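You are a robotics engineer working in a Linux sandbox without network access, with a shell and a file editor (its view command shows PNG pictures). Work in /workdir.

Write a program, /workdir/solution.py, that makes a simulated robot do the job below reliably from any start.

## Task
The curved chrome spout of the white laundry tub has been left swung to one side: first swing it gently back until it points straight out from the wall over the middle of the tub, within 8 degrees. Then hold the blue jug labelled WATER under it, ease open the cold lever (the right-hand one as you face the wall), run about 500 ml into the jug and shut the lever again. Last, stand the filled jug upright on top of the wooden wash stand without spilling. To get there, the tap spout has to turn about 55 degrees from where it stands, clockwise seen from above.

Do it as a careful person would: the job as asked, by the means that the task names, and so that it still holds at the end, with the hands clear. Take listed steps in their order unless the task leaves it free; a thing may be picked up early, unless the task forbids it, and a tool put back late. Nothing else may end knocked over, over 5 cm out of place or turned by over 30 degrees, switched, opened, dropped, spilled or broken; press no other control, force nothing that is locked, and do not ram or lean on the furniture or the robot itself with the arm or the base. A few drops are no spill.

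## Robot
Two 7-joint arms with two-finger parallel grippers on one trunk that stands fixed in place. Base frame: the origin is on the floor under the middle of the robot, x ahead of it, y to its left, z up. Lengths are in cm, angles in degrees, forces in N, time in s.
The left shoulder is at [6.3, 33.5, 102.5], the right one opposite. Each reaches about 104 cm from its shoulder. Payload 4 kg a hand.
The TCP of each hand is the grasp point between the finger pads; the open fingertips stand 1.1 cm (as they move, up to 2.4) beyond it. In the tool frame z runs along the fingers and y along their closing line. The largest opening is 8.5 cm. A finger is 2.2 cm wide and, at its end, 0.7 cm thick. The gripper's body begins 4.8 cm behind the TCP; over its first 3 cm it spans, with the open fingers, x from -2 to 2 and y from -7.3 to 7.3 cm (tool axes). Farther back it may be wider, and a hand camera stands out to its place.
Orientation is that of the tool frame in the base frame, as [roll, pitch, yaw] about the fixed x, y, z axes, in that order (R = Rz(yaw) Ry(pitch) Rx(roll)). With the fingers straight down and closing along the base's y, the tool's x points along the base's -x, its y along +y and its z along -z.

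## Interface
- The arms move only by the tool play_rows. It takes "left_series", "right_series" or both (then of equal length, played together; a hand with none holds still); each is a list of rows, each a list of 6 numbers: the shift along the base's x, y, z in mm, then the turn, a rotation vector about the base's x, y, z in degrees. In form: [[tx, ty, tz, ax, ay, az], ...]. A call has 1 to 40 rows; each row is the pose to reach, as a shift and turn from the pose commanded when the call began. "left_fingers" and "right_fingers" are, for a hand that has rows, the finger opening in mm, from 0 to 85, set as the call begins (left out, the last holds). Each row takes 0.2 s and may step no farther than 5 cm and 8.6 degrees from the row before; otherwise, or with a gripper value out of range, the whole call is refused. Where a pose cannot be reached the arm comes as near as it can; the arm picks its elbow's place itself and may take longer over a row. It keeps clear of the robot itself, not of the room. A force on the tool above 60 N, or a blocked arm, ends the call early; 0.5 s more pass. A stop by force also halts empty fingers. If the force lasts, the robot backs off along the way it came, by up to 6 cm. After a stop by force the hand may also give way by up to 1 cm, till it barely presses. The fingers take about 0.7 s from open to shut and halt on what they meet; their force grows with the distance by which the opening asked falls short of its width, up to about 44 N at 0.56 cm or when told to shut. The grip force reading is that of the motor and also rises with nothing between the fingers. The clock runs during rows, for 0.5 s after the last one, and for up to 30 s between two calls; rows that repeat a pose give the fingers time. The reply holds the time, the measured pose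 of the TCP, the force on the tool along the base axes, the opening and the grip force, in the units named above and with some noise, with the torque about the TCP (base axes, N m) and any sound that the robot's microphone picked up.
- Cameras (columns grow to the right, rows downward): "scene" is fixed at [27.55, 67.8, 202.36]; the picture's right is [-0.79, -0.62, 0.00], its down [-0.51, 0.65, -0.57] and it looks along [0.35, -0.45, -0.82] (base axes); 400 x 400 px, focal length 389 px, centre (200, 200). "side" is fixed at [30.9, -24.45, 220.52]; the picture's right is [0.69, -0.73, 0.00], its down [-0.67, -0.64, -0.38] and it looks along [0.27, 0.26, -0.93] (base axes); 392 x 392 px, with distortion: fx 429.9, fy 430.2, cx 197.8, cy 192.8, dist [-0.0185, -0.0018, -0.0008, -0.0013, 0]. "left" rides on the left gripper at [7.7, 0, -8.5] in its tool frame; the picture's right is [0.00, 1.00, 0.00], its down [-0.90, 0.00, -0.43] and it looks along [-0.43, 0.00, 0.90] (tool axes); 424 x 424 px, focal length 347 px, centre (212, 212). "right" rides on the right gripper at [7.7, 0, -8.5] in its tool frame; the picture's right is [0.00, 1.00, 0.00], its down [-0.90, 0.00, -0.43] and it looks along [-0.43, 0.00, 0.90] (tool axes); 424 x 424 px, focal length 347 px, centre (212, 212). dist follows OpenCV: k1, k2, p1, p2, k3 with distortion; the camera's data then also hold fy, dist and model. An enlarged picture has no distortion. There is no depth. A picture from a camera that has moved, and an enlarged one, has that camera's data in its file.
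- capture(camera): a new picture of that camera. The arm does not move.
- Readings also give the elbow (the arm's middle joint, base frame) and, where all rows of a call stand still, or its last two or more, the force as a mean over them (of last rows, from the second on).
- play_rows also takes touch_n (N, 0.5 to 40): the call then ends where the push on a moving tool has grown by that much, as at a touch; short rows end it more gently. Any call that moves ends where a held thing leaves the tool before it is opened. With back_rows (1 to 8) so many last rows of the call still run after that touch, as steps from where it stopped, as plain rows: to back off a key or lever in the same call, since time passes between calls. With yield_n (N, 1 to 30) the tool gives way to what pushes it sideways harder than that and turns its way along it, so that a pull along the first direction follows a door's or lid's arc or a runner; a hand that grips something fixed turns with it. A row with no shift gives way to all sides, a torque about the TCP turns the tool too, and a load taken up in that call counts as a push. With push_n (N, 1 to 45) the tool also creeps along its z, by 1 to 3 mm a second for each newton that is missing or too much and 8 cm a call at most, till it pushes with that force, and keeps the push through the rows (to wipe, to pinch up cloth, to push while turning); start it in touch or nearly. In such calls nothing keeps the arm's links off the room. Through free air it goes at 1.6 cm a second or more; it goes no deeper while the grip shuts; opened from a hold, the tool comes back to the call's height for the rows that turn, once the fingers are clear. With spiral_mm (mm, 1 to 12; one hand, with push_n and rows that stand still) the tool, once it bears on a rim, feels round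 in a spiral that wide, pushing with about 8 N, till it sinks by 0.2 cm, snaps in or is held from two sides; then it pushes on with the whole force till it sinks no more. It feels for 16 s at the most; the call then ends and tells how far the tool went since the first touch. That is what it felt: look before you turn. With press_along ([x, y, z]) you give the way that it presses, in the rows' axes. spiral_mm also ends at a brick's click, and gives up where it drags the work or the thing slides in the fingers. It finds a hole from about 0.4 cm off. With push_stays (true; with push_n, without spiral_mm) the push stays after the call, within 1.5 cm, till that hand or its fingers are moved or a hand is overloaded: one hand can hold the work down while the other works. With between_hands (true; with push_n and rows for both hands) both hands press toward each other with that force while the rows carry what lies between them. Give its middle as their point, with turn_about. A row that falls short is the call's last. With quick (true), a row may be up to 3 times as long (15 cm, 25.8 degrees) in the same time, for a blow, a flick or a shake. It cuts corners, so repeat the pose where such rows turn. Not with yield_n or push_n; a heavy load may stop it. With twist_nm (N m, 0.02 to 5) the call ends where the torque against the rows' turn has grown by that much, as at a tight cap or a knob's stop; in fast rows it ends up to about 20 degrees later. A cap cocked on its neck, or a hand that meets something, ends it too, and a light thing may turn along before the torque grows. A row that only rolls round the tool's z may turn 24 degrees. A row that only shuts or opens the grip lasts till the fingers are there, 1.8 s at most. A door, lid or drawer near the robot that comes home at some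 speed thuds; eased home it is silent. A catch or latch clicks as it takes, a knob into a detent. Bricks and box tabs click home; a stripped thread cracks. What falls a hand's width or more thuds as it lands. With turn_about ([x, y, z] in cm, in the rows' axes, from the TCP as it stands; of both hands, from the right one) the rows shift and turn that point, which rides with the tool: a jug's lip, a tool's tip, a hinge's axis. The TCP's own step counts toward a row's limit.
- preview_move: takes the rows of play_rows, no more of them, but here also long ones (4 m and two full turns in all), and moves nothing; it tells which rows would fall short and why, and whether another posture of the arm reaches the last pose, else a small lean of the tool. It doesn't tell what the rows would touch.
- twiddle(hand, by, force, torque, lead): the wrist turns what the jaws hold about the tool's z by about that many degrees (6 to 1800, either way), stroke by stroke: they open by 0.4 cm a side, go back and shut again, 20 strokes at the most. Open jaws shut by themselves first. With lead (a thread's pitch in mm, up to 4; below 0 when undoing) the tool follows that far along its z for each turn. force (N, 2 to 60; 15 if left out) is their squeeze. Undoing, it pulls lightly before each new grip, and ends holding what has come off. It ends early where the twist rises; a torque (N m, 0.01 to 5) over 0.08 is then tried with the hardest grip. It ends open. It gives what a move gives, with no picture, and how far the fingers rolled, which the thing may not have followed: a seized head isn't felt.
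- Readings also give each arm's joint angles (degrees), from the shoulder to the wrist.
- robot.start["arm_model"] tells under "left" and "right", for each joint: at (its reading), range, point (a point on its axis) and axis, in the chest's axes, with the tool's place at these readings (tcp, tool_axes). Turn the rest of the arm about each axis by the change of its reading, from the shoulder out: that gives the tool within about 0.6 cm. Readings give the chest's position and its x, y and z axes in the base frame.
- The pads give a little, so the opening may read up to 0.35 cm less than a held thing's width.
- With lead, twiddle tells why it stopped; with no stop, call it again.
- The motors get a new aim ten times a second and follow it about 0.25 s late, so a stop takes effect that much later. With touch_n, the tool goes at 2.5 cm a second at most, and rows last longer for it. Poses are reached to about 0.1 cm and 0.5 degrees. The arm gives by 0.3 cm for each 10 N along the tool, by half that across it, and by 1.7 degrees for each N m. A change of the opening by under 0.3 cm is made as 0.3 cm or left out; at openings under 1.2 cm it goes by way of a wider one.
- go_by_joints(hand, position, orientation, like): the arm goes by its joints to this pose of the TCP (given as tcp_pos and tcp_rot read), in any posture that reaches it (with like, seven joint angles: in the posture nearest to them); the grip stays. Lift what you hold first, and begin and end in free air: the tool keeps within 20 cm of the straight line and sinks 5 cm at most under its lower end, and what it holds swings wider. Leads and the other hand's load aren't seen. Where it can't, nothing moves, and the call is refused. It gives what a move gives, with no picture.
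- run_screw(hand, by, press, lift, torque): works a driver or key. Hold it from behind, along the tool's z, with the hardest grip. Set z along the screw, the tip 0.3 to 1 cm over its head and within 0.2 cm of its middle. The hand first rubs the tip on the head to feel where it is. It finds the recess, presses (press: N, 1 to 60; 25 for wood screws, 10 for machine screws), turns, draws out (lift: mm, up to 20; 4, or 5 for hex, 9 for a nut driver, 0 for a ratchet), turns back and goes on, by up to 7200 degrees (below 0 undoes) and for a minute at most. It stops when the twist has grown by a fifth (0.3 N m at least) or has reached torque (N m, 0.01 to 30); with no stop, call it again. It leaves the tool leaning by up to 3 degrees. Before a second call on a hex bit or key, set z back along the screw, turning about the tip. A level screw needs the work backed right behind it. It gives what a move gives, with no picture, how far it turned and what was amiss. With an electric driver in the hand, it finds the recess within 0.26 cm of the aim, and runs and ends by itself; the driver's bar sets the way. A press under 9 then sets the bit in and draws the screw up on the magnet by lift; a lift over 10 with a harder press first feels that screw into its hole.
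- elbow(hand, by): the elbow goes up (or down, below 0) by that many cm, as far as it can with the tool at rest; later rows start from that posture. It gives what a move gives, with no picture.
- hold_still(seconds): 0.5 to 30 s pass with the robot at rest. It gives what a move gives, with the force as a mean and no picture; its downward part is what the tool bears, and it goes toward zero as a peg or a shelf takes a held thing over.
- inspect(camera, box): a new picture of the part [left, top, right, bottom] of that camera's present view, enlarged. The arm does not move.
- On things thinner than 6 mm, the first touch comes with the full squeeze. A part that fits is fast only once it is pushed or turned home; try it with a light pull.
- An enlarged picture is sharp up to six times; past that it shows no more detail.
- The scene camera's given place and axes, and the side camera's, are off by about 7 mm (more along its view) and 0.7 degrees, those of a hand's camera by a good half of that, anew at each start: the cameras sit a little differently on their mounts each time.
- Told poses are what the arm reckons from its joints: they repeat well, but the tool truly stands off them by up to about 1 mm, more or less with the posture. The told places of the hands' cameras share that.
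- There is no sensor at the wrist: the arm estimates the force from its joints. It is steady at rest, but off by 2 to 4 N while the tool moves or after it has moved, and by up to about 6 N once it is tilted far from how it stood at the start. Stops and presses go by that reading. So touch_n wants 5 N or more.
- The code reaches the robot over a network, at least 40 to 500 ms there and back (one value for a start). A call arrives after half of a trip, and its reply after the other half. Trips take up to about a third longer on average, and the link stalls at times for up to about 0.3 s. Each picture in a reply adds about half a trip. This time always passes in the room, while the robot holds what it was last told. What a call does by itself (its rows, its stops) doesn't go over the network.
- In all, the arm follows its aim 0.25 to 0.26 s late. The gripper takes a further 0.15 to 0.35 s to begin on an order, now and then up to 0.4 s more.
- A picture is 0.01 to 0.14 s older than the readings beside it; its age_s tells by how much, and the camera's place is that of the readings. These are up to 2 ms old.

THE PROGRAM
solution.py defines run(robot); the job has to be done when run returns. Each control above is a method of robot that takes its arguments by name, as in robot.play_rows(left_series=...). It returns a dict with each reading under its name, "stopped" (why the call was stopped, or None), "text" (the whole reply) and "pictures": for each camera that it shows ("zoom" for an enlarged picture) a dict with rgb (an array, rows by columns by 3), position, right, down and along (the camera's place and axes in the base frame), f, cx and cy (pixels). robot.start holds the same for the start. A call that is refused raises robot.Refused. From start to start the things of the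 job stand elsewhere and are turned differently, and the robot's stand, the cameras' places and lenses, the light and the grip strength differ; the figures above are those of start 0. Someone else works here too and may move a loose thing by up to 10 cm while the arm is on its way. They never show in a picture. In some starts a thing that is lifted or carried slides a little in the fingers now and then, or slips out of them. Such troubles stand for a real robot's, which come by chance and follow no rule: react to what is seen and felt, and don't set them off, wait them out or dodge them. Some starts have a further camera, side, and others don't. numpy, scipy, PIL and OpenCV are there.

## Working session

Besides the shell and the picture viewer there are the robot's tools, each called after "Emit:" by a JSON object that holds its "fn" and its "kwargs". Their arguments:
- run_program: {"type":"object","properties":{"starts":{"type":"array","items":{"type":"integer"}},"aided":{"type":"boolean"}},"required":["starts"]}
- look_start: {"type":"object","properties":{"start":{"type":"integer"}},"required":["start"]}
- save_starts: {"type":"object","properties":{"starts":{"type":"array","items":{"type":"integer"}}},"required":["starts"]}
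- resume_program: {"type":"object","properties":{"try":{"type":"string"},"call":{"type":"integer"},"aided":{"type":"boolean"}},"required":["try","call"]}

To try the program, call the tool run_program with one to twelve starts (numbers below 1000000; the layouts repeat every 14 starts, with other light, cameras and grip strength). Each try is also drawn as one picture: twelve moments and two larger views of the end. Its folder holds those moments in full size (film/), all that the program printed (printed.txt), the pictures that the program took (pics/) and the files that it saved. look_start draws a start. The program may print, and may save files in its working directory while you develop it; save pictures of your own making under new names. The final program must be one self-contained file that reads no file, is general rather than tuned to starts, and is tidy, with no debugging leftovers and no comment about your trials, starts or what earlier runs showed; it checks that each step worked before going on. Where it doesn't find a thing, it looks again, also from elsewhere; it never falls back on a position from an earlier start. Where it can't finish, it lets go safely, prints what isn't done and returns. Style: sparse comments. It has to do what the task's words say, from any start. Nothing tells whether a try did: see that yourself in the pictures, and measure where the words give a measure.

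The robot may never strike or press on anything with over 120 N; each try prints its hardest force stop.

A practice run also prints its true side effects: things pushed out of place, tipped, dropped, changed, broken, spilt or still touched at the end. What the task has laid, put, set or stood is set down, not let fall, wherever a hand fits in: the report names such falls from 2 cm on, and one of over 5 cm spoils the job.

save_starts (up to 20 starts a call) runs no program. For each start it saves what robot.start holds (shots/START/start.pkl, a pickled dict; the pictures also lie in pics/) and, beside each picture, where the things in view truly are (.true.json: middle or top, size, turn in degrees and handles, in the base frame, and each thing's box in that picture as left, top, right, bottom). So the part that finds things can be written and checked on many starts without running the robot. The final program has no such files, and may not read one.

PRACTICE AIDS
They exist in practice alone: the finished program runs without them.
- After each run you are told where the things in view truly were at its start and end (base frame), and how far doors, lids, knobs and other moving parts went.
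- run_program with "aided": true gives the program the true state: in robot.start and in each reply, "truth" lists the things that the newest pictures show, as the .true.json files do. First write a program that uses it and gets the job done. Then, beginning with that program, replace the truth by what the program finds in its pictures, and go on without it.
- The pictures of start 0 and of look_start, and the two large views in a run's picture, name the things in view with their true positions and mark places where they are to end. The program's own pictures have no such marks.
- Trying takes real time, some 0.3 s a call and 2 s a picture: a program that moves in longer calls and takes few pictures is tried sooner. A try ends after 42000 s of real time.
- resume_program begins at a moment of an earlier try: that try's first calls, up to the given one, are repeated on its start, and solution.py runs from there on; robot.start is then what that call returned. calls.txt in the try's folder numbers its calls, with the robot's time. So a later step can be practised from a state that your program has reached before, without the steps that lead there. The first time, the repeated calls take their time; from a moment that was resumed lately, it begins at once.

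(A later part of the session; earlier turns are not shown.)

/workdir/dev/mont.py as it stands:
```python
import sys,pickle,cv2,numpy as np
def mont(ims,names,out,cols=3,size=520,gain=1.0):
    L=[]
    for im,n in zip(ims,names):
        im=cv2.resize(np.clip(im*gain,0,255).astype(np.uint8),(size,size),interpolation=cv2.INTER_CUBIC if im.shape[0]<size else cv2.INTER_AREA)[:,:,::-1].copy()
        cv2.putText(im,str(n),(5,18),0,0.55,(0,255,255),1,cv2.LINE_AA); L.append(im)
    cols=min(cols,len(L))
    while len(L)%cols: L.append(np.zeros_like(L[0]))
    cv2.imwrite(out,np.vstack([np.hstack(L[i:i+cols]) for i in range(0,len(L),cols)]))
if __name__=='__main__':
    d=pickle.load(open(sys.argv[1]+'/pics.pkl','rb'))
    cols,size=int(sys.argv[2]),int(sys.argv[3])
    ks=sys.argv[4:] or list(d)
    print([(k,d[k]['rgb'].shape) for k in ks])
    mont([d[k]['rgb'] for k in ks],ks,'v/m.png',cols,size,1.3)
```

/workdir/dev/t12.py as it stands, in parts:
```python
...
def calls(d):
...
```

Emit:
{"fn": "run_program", "kwargs": {"starts": [1400,2803,4206,5609,7012,8401,9804,11207,12610,14013,15402,16805]}}

```text
start 1400: the program ran to its end; ended at 161 s after 77 calls; force stops 0; side effects: none; picture: runs/017_start1400/film.png
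truly, at the start (base frame, cm): tap spout middle [83.7, -16.4, 113.0], turned to 55.0 degrees (shut 0.0, open 60.0); water jug middle [47.5, 45.8, 97.0], turned 43.0 degrees; wash stand top [66.0, 43.0, 90.0], turned -90.0 degrees; wash sponge middle [49.0, 32.0, 91.8]
truly, at the end (base frame, cm): tap spout middle [80.4, -10.1, 113.0], turned to 0.2 degrees (shut 0.0, open 60.0); water jug middle [64.6, 43.9, 97.0], turned 44.0 degrees; wash stand top [66.0, 43.0, 90.0], turned -90.0 degrees; cold tap middle [88.2, -16.4, 93.1], turned to -0.0 degrees (shut 0.0, open 85.0); hand cleaner pump middle [81.1, 32.0, 110.6], slid to -0.0 (shut 0.0, open 2.2); wash sponge middle [49.0, 32.0, 91.8]; hardware tin middle [86.7, 55.6, 135.0], turned -91.0 degrees; safety goggles middle [88.4, 32.8, 142.7], turned 90.0 degrees; hot tap middle [88.2, -3.7, 93.1], turned to 0.0 degrees (shut 0.0, open 85.0); muddy hub cover middle [49.0, 62.9, 91.6], turned -90.0 degrees; hand cleaner bottle middle [84.0, 32.0, 98.5], turned -90.0 degrees
truly, parts that move: tap spout turns from 0 (shut) to 60 (open) degrees: 55 at the start, 0.2 to 55 on the way, 0.2 at the end; hand cleaner pump slides from 0 (shut) to 22 (open) mm: -0 at the start, -0 to -0 on the way, -0 at the end; cold tap turns from 0 (shut) to 85 (open) degrees: -0 at the start, -0 to 29.4 on the way, -0 at the end; hot tap turns from 0 (shut) to 85 (open) degrees: 0 at the start, 0 to 0 on the way, 0 at the end
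The jug stands on the wash stand; its water line shows about 508 ml.

start 2803: the program ran to its end; ended at 155 s after 76 calls; force stops 0; side effects: none; picture: runs/017_start2803/film.png
truly, at the start (base frame, cm): tap spout middle [78.7, -16.4, 113.0], turned to 55.0 degrees (shut 0.0, open 60.0); water jug middle [55.3, 33.2, 97.0], turned -61.0 degrees; wash stand top [61.0, 43.0, 90.0], turned -90.0 degrees; wash sponge middle [44.0, 32.0, 91.8]; muddy hub cover middle [44.0, 48.9, 91.6], turned -90.0 degrees
truly, at the end (base frame, cm): tap spout middle [75.4, -9.8, 113.0], turned to -1.8 degrees (shut 0.0, open 60.0); water jug middle [65.3, 44.0, 97.0], turned -82.0 degrees; wash stand top [61.0, 43.0, 90.0], turned -90.0 degrees; cold tap middle [83.2, -16.4, 93.1], turned to -0.0 degrees (shut 0.0, open 85.0); hand cleaner pump middle [76.1, 32.0, 110.6], slid to -0.0 (shut 0.0, open 2.2); hardware tin middle [81.7, 55.6, 135.0], turned -91.0 degrees; muddy hub cover middle [44.0, 48.9, 91.6], turned -90.0 degrees; wash sponge middle [44.0, 32.0, 91.8]; safety goggles middle [83.4, 32.8, 142.7], turned 90.0 degrees; hot tap middle [83.2, -3.7, 93.1], turned to 0.0 degrees (shut 0.0, open 85.0); hardware tin middle [82.2, 67.3, 135.0], turned -93.0 degrees; hand cleaner bottle middle [79.0, 32.0, 98.5], turned -90.0 degrees
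truly, parts that move: tap spout turns from 0 (shut) to 60 (open) degrees: 55 at the start, -1.8 to 55 on the way, -1.8 at the end; hand cleaner pump slides from 0 (shut) to 22 (open) mm: -0 at the start, -0 to -0 on the way, -0 at the end; cold tap turns from 0 (shut) to 85 (open) degrees: -0 at the start, -0 to 30.1 on the way, -0 at the end; hot tap turns from 0 (shut) to 85 (open) degrees: 0 at the start, 0 to 0 on the way, 0 at the end
The jug stands on the wash stand; its water line shows about 528 ml.

start 4206: the program ran to its end; ended at 153 s after 76 calls; force stops 0; side effects: none; picture: runs/017_start4206/film.png
truly, at the start (base frame, cm): tap spout middle [88.7, -21.4, 113.0], turned to 55.0 degrees (shut 0.0, open 60.0); water jug middle [67.5, 47.1, 97.0], turned 179.0 degrees; wash stand top [71.0, 38.0, 90.0], turned -90.0 degrees; wash sponge middle [54.0, 27.0, 91.8]
truly, at the end (base frame, cm): tap spout middle [85.4, -15.2, 113.0], turned to 1.0 degrees (shut 0.0, open 60.0); water jug middle [72.3, 38.6, 97.0], turned 178.0 degrees; wash stand top [71.0, 38.0, 90.0], turned -90.0 degrees; cold tap middle [93.2, -21.4, 93.1], turned to -0.0 degrees (shut 0.0, open 85.0); hand cleaner pump middle [86.1, 27.0, 110.6], slid to -0.0 (shut 0.0, open 2.2); hardware tin middle [91.7, 50.6, 135.0], turned -91.0 degrees; safety goggles middle [93.4, 27.8, 142.7], turned 90.0 degrees; wash sponge middle [54.0, 27.0, 91.8]; muddy hub cover middle [54.0, 44.6, 91.6], turned -90.0 degrees; hot tap middle [93.2, -8.7, 93.1], turned to 0.0 degrees (shut 0.0, open 85.0); hardware tin middle [92.2, 62.3, 135.0], turned -93.0 degrees; hand cleaner bottle middle [89.0, 27.0, 98.5], turned -90.0 degrees
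truly, parts that move: tap spout turns from 0 (shut) to 60 (open) degrees: 55 at the start, 1 to 55 on the way, 1 at the end; hand cleaner pump slides from 0 (shut) to 22 (open) mm: -0 at the start, -0 to -0 on the way, -0 at the end; cold tap turns from 0 (shut) to 85 (open) degrees: -0 at the start, -0 to 29.9 on the way, -0 at the end; hot tap turns from 0 (shut) to 85 (open) degrees: 0 at the start, 0 to 0 on the way, 0 at the end
The jug stands on the wash stand; its water line shows about 500 ml.

start 5609: the program ran to its end; ended at 161 s after 76 calls; force stops 0; side effects: none; picture: runs/017_start5609/film.png
truly, at the start (base frame, cm): tap spout middle [78.7, -21.4, 113.0], turned to 55.0 degrees (shut 0.0, open 60.0); water jug middle [67.3, 42.2, 97.0], turned 75.0 degrees; wash stand top [61.0, 38.0, 90.0], turned -90.0 degrees; wash sponge middle [44.0, 27.0, 91.8]; muddy hub cover middle [44.0, 45.1, 91.6], turned -90.0 degrees; hand cleaner pump middle [76.1, 27.0, 110.6], slid to -0.0 (shut 0.0, open 2.2)
truly, at the end (base frame, cm): tap spout middle [75.4, -15.0, 113.0], turned to -0.5 degrees (shut 0.0, open 60.0); water jug middle [63.5, 38.6, 97.0], turned 75.0 degrees; wash stand top [61.0, 38.0, 90.0], turned -90.0 degrees; cold tap middle [83.2, -21.4, 93.1], turned to -0.0 degrees (shut 0.0, open 85.0); hand cleaner pump middle [76.1, 27.0, 110.6], slid to -0.0 (shut 0.0, open 2.2); hardware tin middle [81.7, 50.6, 135.0], turned -91.0 degrees; wash sponge middle [44.0, 27.0, 91.8]; muddy hub cover middle [44.0, 45.1, 91.6], turned -90.0 degrees; safety goggles middle [83.4, 27.8, 142.7], turned 90.0 degrees; hot tap middle [83.2, -8.7, 93.1], turned to 0.0 degrees (shut 0.0, open 85.0); hardware tin middle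 [82.2, 62.3, 135.0], turned -93.0 degrees; hand cleaner bottle middle [79.0, 27.0, 98.5], turned -90.0 degrees
truly, parts that move: tap spout turns from 0 (shut) to 60 (open) degrees: 55 at the start, -0.5 to 55 on the way, -0.5 at the end; hand cleaner pump slides from 0 (shut) to 22 (open) mm: -0 at the start, -0 to -0 on the way, -0 at the end; cold tap turns from 0 (shut) to 85 (open) degrees: -0 at the start, -0 to 29.8 on the way, -0 at the end; hot tap turns from 0 (shut) to 85 (open) degrees: 0 at the start, 0 to 0 on the way, 0 at the end
The jug stands on the wash stand; its water line shows about 496 ml.

start 7012: the program ran to its end; ended at 158 s after 77 calls; force stops 0; side effects: none; picture: runs/017_start7012/film.png
truly, at the start (base frame, cm): tap spout middle [83.7, -21.4, 113.0], turned to 55.0 degrees (shut 0.0, open 60.0); water jug middle [77.6, 42.6, 97.0], turned -145.0 degrees; wash stand top [66.0, 38.0, 90.0], turned -90.0 degrees; wash sponge middle [49.0, 27.0, 91.8]
truly, at the end (base frame, cm): tap spout middle [80.4, -15.0, 113.0], turned to -0.4 degrees (shut 0.0, open 60.0); water jug middle [65.9, 38.6, 97.0], turned -135.0 degrees; wash stand top [66.0, 38.0, 90.0], turned -90.0 degrees; cold tap middle [88.2, -21.4, 93.1], turned to -0.0 degrees (shut 0.0, open 85.0); hand cleaner pump middle [81.1, 27.0, 110.6], slid to -0.0 (shut 0.0, open 2.2); wash sponge middle [49.0, 27.0, 91.8]; hardware tin middle [86.7, 50.6, 135.0], turned -91.0 degrees; safety goggles middle [88.4, 27.8, 142.7], turned 90.0 degrees; muddy hub cover middle [49.0, 48.8, 91.6], turned -90.0 degrees; hot tap middle [88.2, -8.7, 93.1], turned to 0.0 degrees (shut 0.0, open 85.0); hardware tin middle [87.2, 62.3, 135.0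], turned -93.0 degrees
truly, parts that move: tap spout turns from 0 (shut) to 60 (open) degrees: 55 at the start, -0.4 to 55 on the way, -0.4 at the end; hand cleaner pump slides from 0 (shut) to 22 (open) mm: -0 at the start, -0 to -0 on the way, -0 at the end; cold tap turns from 0 (shut) to 85 (open) degrees: -0 at the start, -0 to 29.6 on the way, -0 at the end; hot tap turns from 0 (shut) to 85 (open) degrees: 0 at the start, 0 to 0 on the way, 0 at the end
The jug stands on the wash stand; its water line shows about 504 ml.

start 8401: the program ran to its end; ended at 193 s after 90 calls; force stops 0; side effects: none; picture: runs/017_start8401/film.png
truly, at the start (base frame, cm): tap spout middle [78.7, -21.4, 113.0], turned to 55.0 degrees (shut 0.0, open 60.0); water jug middle [82.1, 45.0, 97.0], turned -64.0 degrees; wash stand top [61.0, 38.0, 90.0], turned -90.0 degrees; wash sponge middle [44.0, 27.0, 91.8]; hand cleaner pump middle [76.1, 27.0, 110.6], slid to -0.0 (shut 0.0, open 2.2)
truly, at the end (base frame, cm): tap spout middle [75.4, -15.0, 113.0], turned to -0.5 degrees (shut 0.0, open 60.0); water jug middle [62.5, 39.1, 97.0], turned -74.0 degrees; wash stand top [61.0, 38.0, 90.0], turned -90.0 degrees; cold tap middle [83.2, -21.4, 93.1], turned to -0.0 degrees (shut 0.0, open 85.0); hand cleaner pump middle [76.1, 27.0, 110.6], slid to -0.0 (shut 0.0, open 2.2); hardware tin middle [81.7, 50.6, 135.0], turned -91.0 degrees; safety goggles middle [83.4, 27.8, 142.7], turned 90.0 degrees; wash sponge middle [44.0, 27.0, 91.8]; hot tap middle [83.2, -8.7, 93.1], turned to 0.0 degrees (shut 0.0, open 85.0); hardware tin middle [82.2, 62.3, 135.0], turned -93.0 degrees; muddy hub cover middle [44.0, 59.5, 91.6], turned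 -90.0 degrees; hand cleaner bottle middle [79.0, 27.0, 98.5], turned -90.0 degrees
truly, parts that move: tap spout turns from 0 (shut) to 60 (open) degrees: 55 at the start, -0.5 to 55 on the way, -0.5 at the end; hand cleaner pump slides from 0 (shut) to 22 (open) mm: -0 at the start, -0 to -0 on the way, -0 at the end; cold tap turns from 0 (shut) to 85 (open) degrees: -0 at the start, -0 to 29.7 on the way, -0 at the end; hot tap turns from 0 (shut) to 85 (open) degrees: 0 at the start, 0 to 0 on the way, 0 at the end
The jug stands on the wash stand; its water line shows about 500 ml.

start 9804: the program ran to its end; ended at 160 s after 76 calls; force stops 0; side effects: none; picture: runs/017_start9804/film.png
truly, at the start (base frame, cm): tap spout middle [88.7, -21.4, 113.0], turned to 55.0 degrees (shut 0.0, open 60.0); water jug middle [76.3, 24.3, 97.0], turned 170.0 degrees; wash stand top [71.0, 38.0, 90.0], turned -90.0 degrees; wash sponge middle [54.0, 27.0, 91.8]
truly, at the end (base frame, cm): tap spout middle [85.4, -15.0, 113.0], turned to -0.5 degrees (shut 0.0, open 60.0); water jug middle [72.6, 38.3, 97.0], turned 162.0 degrees; wash stand top [71.0, 38.0, 90.0], turned -90.0 degrees; cold tap middle [93.2, -21.4, 93.1], turned to -0.0 degrees (shut 0.0, open 85.0); hand cleaner pump middle [86.1, 27.0, 110.6], slid to -0.0 (shut 0.0, open 2.2); hardware tin middle [91.7, 50.6, 135.0], turned -91.0 degrees; wash sponge middle [54.0, 27.0, 91.8]; muddy hub cover middle [54.0, 45.5, 91.6], turned -90.0 degrees; safety goggles middle [93.4, 27.8, 142.7], turned 90.0 degrees; hot tap middle [93.2, -8.7, 93.1], turned to 0.0 degrees (shut 0.0, open 85.0); hardware tin middle [92.2, 62.3, 135.0], turned -93.0 degrees; hand cleaner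 bottle middle [89.0, 27.0, 98.5], turned -90.0 degrees
truly, parts that move: tap spout turns from 0 (shut) to 60 (open) degrees: 55 at the start, -0.5 to 55 on the way, -0.5 at the end; hand cleaner pump slides from 0 (shut) to 22 (open) mm: -0 at the start, -0 to -0 on the way, -0 at the end; cold tap turns from 0 (shut) to 85 (open) degrees: -0 at the start, -0 to 30.3 on the way, -0 at the end; hot tap turns from 0 (shut) to 85 (open) degrees: 0 at the start, 0 to 0 on the way, 0 at the end
The jug stands on the wash stand; its water line shows about 508 ml.

start 11207: the program ran to its end; ended at 184 s after 75 calls; force stops 0; side effects: none; picture: runs/017_start11207/film.png
truly, at the start (base frame, cm): tap spout middle [78.7, -21.4, 113.0], turned to 55.0 degrees (shut 0.0, open 60.0); water jug middle [75.1, 55.3, 97.0], turned -65.0 degrees; wash stand top [61.0, 38.0, 90.0], turned -90.0 degrees; wash sponge middle [44.0, 27.0, 91.8]
truly, at the end (base frame, cm): tap spout middle [75.4, -14.9, 113.0], turned to -0.8 degrees (shut 0.0, open 60.0); water jug middle [61.4, 38.4, 97.0], turned -72.0 degrees; wash stand top [61.0, 38.0, 90.0], turned -90.0 degrees; cold tap middle [83.2, -21.4, 93.1], turned to -0.0 degrees (shut 0.0, open 85.0); hand cleaner pump middle [76.1, 27.0, 110.6], slid to -0.0 (shut 0.0, open 2.2); wash sponge middle [44.0, 27.0, 91.8]; hardware tin middle [81.7, 50.6, 135.0], turned -91.0 degrees; safety goggles middle [83.4, 27.8, 142.7], turned 90.0 degrees; muddy hub cover middle [44.0, 52.1, 91.6], turned -90.0 degrees; hot tap middle [83.2, -8.7, 93.1], turned to 0.0 degrees (shut 0.0, open 85.0); hardware tin middle [82.2, 62.3, 135.0], turned -93.0 degrees; hand cleaner bottle middle [79.0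, 27.0, 98.5], turned -90.0 degrees
truly, parts that move: tap spout turns from 0 (shut) to 60 (open) degrees: 55 at the start, -0.8 to 55 on the way, -0.8 at the end; hand cleaner pump slides from 0 (shut) to 22 (open) mm: -0 at the start, -0 to -0 on the way, -0 at the end; cold tap turns from 0 (shut) to 85 (open) degrees: -0 at the start, -0 to 30.1 on the way, -0 at the end; hot tap turns from 0 (shut) to 85 (open) degrees: 0 at the start, 0 to 0 on the way, 0 at the end
The jug stands on the wash stand; its water line shows about 528 ml.

start 12610: the program ran to its end; ended at 163 s after 77 calls; force stops 0; side effects: none; picture: runs/017_start12610/film.png
truly, at the start (base frame, cm): tap spout middle [78.7, -16.4, 113.0], turned to 55.0 degrees (shut 0.0, open 60.0); water jug middle [42.2, 46.7, 97.0], turned -97.0 degrees; wash stand top [61.0, 43.0, 90.0], turned -90.0 degrees; wash sponge middle [44.0, 32.0, 91.8]
truly, at the end (base frame, cm): tap spout middle [75.4, -10.3, 113.0], turned to 2.1 degrees (shut 0.0, open 60.0); water jug middle [61.4, 43.0, 97.0], turned -95.0 degrees; wash stand top [61.0, 43.0, 90.0], turned -90.0 degrees; cold tap middle [83.2, -16.4, 93.1], turned to -0.0 degrees (shut 0.0, open 85.0); hand cleaner pump middle [76.1, 32.0, 110.6], slid to -0.0 (shut 0.0, open 2.2); wash sponge middle [44.0, 32.0, 91.8]; hardware tin middle [81.7, 55.6, 135.0], turned -91.0 degrees; safety goggles middle [83.4, 32.8, 142.7], turned 90.0 degrees; hot tap middle [83.2, -3.7, 93.1], turned to 0.0 degrees (shut 0.0, open 85.0); muddy hub cover middle [44.0, 59.8, 91.6], turned -90.0 degrees; hand cleaner bottle middle [79.0, 32.0, 98.5], turned -90.0 degrees
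truly, parts that move: tap spout turns from 0 (shut) to 60 (open) degrees: 55 at the start, 2.1 to 55 on the way, 2.1 at the end; hand cleaner pump slides from 0 (shut) to 22 (open) mm: -0 at the start, -0 to -0 on the way, -0 at the end; cold tap turns from 0 (shut) to 85 (open) degrees: -0 at the start, -0 to 29.8 on the way, -0 at the end; hot tap turns from 0 (shut) to 85 (open) degrees: 0 at the start, 0 to 0 on the way, 0 at the end
The jug stands on the wash stand; its water line shows about 516 ml.

start 14013: the program ran to its end; ended at 188 s after 97 calls; force stops 0; side effects: none; picture: runs/017_start14013/film.png
truly, at the start (base frame, cm): tap spout middle [73.7, -21.4, 113.0], turned to 55.0 degrees (shut 0.0, open 60.0); water jug middle [76.7, 44.7, 97.0], turned -30.0 degrees; wash stand top [56.0, 38.0, 90.0], turned -90.0 degrees; wash sponge middle [39.0, 27.0, 91.8]; hand cleaner pump middle [71.1, 27.0, 110.6], slid to -0.0 (shut 0.0, open 2.2)
truly, at the end (base frame, cm): tap spout middle [70.4, -15.2, 113.0], turned to 1.3 degrees (shut 0.0, open 60.0); water jug middle [56.7, 38.2, 97.0], turned -33.0 degrees; cold tap middle [78.2, -21.4, 93.1], turned to -0.0 degrees (shut 0.0, open 85.0); hand cleaner pump middle [71.1, 27.0, 110.6], slid to -0.0 (shut 0.0, open 2.2); hardware tin middle [76.7, 50.6, 135.0], turned -91.0 degrees; wash sponge middle [39.0, 27.0, 91.8]; safety goggles middle [78.4, 27.8, 142.7], turned 90.0 degrees; muddy hub cover middle [39.0, 47.3, 91.6], turned -90.0 degrees; hot tap middle [78.2, -8.7, 93.1], turned to 0.0 degrees (shut 0.0, open 85.0); hardware tin middle [77.2, 62.3, 135.0], turned -93.0 degrees; hand cleaner bottle middle [74.0, 27.0, 98.5], turned -90.0 degrees
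truly, parts that move: tap spout turns from 0 (shut) to 60 (open) degrees: 55 at the start, 1.3 to 55 on the way, 1.3 at the end; hand cleaner pump slides from 0 (shut) to 22 (open) mm: -0 at the start, -0 to -0 on the way, -0 at the end; spray bottle trigger turns from 0 (shut) to 20 (open) degrees: -0 at the start, -0 to -0 on the way, -0 at the end; cold tap turns from 0 (shut) to 85 (open) degrees: -0 at the start, -0 to 30 on the way, -0 at the end; hot tap turns from 0 (shut) to 85 (open) degrees: 0 at the start, 0 to 0 on the way, 0 at the end
The jug stands on the wash stand; its water line shows about 516 ml.

start 15402: the program ran to its end; ended at 166 s after 76 calls; force stops 0; side effects: none; picture: runs/017_start15402/film.png
truly, at the start (base frame, cm): tap spout middle [88.7, -21.4, 113.0], turned to 55.0 degrees (shut 0.0, open 60.0); water jug middle [75.8, 25.9, 97.0], turned -109.0 degrees; wash stand top [71.0, 38.0, 90.0], turned -90.0 degrees; wash sponge middle [54.0, 27.0, 91.8]
truly, at the end (base frame, cm): tap spout middle [85.4, -14.9, 113.0], turned to -0.9 degrees (shut 0.0, open 60.0); water jug middle [70.8, 38.4, 97.0], turned -117.0 degrees; wash stand top [71.0, 38.0, 90.0], turned -90.0 degrees; cold tap middle [93.2, -21.4, 93.1], turned to -0.0 degrees (shut 0.0, open 85.0); hand cleaner pump middle [86.1, 27.0, 110.6], slid to -0.0 (shut 0.0, open 2.2); wash sponge middle [54.0, 27.0, 91.8]; hardware tin middle [91.7, 50.6, 135.0], turned -91.0 degrees; safety goggles middle [93.4, 27.8, 142.7], turned 90.0 degrees; muddy hub cover middle [54.0, 50.3, 91.6], turned -90.0 degrees; hot tap middle [93.2, -8.7, 93.1], turned to 0.0 degrees (shut 0.0, open 85.0); hardware tin middle [92.2, 62.3, 135.0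], turned -93.0 degrees
truly, parts that move: tap spout turns from 0 (shut) to 60 (open) degrees: 55 at the start, -0.9 to 55 on the way, -0.9 at the end; hand cleaner pump slides from 0 (shut) to 22 (open) mm: -0 at the start, -0 to -0 on the way, -0 at the end; cold tap turns from 0 (shut) to 85 (open) degrees: -0 at the start, -0 to 29.9 on the way, -0 at the end; hot tap turns from 0 (shut) to 85 (open) degrees: 0 at the start, 0 to 0 on the way, 0 at the end
The jug stands on the wash stand; its water line shows about 500 ml.

start 16805: the program ran to its end; ended at 168 s after 81 calls; force stops 0; side effects: none; picture: runs/017_start16805/film.png
truly, at the start (base frame, cm): tap spout middle [78.7, -21.4, 113.0], turned to 55.0 degrees (shut 0.0, open 60.0); water jug middle [73.3, 44.9, 97.0], turned 119.0 degrees; wash stand top [61.0, 38.0, 90.0], turned -90.0 degrees; wash sponge middle [44.0, 27.0, 91.8]; muddy hub cover middle [48.6, 41.0, 91.6], turned -90.0 degrees
truly, at the end (base frame, cm): tap spout middle [75.4, -14.8, 113.0], turned to -1.5 degrees (shut 0.0, open 60.0); water jug middle [66.6, 43.1, 97.0], turned 178.0 degrees; wash stand top [61.0, 38.0, 90.0], turned -90.0 degrees; cold tap middle [83.2, -21.4, 93.1], turned to -0.0 degrees (shut 0.0, open 85.0); hand cleaner pump middle [76.1, 27.0, 110.6], slid to -0.0 (shut 0.0, open 2.2); hardware tin middle [81.7, 50.6, 135.0], turned -91.0 degrees; muddy hub cover middle [48.6, 41.0, 91.6], turned -90.0 degrees; wash sponge middle [44.0, 27.0, 91.8]; safety goggles middle [83.4, 27.8, 142.7], turned 90.0 degrees; hot tap middle [83.2, -8.7, 93.1], turned to 0.0 degrees (shut 0.0, open 85.0); hardware tin middle [82.2, 62.3, 135.0], turned -93.0 degrees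; hand cleaner bottle middle [79.0, 27.0, 98.5], turned -90.0 degrees
truly, parts that move: tap spout turns from 0 (shut) to 60 (open) degrees: 55 at the start, -1.5 to 55 on the way, -1.5 at the end; hand cleaner pump slides from 0 (shut) to 22 (open) mm: -0 at the start, -0 to -0 on the way, -0 at the end; cold tap turns from 0 (shut) to 85 (open) degrees: -0 at the start, -0 to 29.8 on the way, -0 at the end; hot tap turns from 0 (shut) to 85 (open) degrees: 0 at the start, 0 to 0 on the way, 0 at the end
The jug stands on the wash stand; its water line shows about 512 ml.
```

```bash
cd /workdir && ls runs/017_start14013 runs/017_start14013/film | head -30; ls runs/017_start14013/pics | tail -6; sed -n 30,66p runs/017_start14013/calls.txt | cut -c1-150; grep -il 'left the tool' runs/017_*/*.txt
```

```text
runs/017_start14013:
calls.txt
film
film.png
pics
printed.txt
solution.py

runs/017_start14013/film:
00_0s.png
01_14s.png
02_42s.png
03_55s.png
04_70s.png
05_81s.png
06_100s.png
07_115s.png
08_129s.png
09_145s.png
10_167s.png
11_188s.png
111_left.json
111_left.png
113_left.json
113_left.png
119_left.json
119_left.png
30 63.8 s capture
31 66.6 s play_rows
32 66.6 s capture
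33 66.8 s capture
34 70.0 s play_rows
35 70.2 s capture
36 72.9 s play_rows
37 72.9 s capture
38 75.1 s play_rows
39 77.4 s play_rows
40 77.5 s capture
41 81.0 s play_rows
42 81.0 s capture
43 85.8 s play_rows
44 87.2 s play_rows
45 88.5 s play_rows
46 90.8 s play_rows
47 90.9 s capture
48 93.4 s play_rows
49 93.5 s capture
50 96.7 s play_rows
51 96.7 s capture
52 98.1 s play_rows
53 100.5 s play_rows
54 100.5 s capture
55 108.4 s play_rows
56 108.4 s capture
57 109.8 s play_rows
58 113.5 s play_rows
59 114.9 s play_rows
60 116.4 s hold_still
61 119.4 s play_rows
62 121.0 s hold_still
63 122.5 s hold_still
64 124.1 s hold_still
65 125.6 s hold_still
66 127.2 s hold_still
```

```bash
cd /workdir && cmp solution.py dev/main.py && cmp solution.py runs/017_start1400/solution.py && cat > dev/t19.py <<'E'
import sys,glob,cv2,re; sys.path.insert(0,'dev')
from mont import mont
ims=[];names=[]
for d in sorted(glob.glob(f'runs/{sys.argv[1]}_*'),key=lambda d:int(d.split('start')[1])):
    ims+=[cv2.imread(sorted(glob.glob(d+'/film/*.png'))[-1])[:,:,::-1],cv2.imread(sorted(glob.glob(d+'/pics/*left.png'))[-1])[:,:,::-1]]; names+=[d.split('start')[1]]*2
    seq=''.join({'play_rows':'m','capture':'c','hold_still':'h','go_by_joints':'J','inspect':'i'}.get(l.split()[3],'?') for l in open(d+'/calls.txt') if len(l.split())>3)
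    print(names[-1].rjust(6),seq)
mont(ims,names,'v/m.png',6,320,1.25)
E
python dev/t19.py 017
```

```text
  1400 JJmcmcmcJmcmmmmmmmcmmcimcmcmcmcmmcmmcmmmhmhhhhhhhhhhhmmmhhhhhhcmmccmcmcmmmmcm
  2803 JJmcmcmcJmcmmmmmmmcmmcimcmcmcmcmmcmcmmmhmhhhhhhhhhhhmmmhhhhhhcmmccmcmcmmmmcm
  4206 JJmcmcmcJmcmmmmmmmcmmcimcmcmcmcmmcmcmmmhmhhhhhhhhhhhmmmhhhhhhcmmccmcmcmmmmcm
  5609 JJmcmcmcJmcmmmmmmmcmmcimcmcmcmcmmcmcmmmhmhhhhhhhhhhhmmmhhhhhhcmmccmcmcmmmmcm
  7012 JJmcmcmcJmcmmmmmmmcmmcimcmcmcmcmmcmmcmmmhmhhhhhhhhhhhmmmhhhhhhcmmccmcmcmmmmcm
  8401 JJmcmcmcJmcmmmmmmmcmmcimcmccmcmcmmcmcmmmmcmcmcmmcmcmmmhmhhhhhhhhhhmmmhhhhhhcmmccmcmcmmmmcm
  9804 JJmcmcmcJmcmmmmmmmcmmcimcmcmcmcmmcmcmmmhmhhhhhhhhhhhmmmhhhhhhcmmccmcmcmmmmcm
 11207 JJmcmcmcJmcmmmmmmmcmmcimcmcmcmcmmcmmcmmmhmhhhhhhhhhmmmhhhhhhcmmccmcmcmmmmcm
 12610 JJmcmcmcJmcmmmmmmmcmmcimcmcmcmcmmcmmcmmmhmhhhhhhhhhhhmmmhhhhhhcmmccmcmcmmmmcm
 14013 JJmcmcmcJmcmmmmmmmcmmcimcmccmcmccmcmcmmcmcmmmmcmcmcmmcmcmmmhmhhhhhhhhhhhhmmmhhhhhhcmmccmcmcmmmmcm
 15402 JJmcmcmcJmcmmmmmmmcmmcimcmcmcmcmmcmcmmmhmhhhhhhhhhhhmmmhhhhhhcmmccmcmcmmmmcm
 16805 JJmcmcmcJmcmmmmmmmcmmcimcmcmcmcmcmcmmcmcmmmhmhhhhhhhhhhhhmmmhhhhhhcmmccmcmcmmmmcm
```

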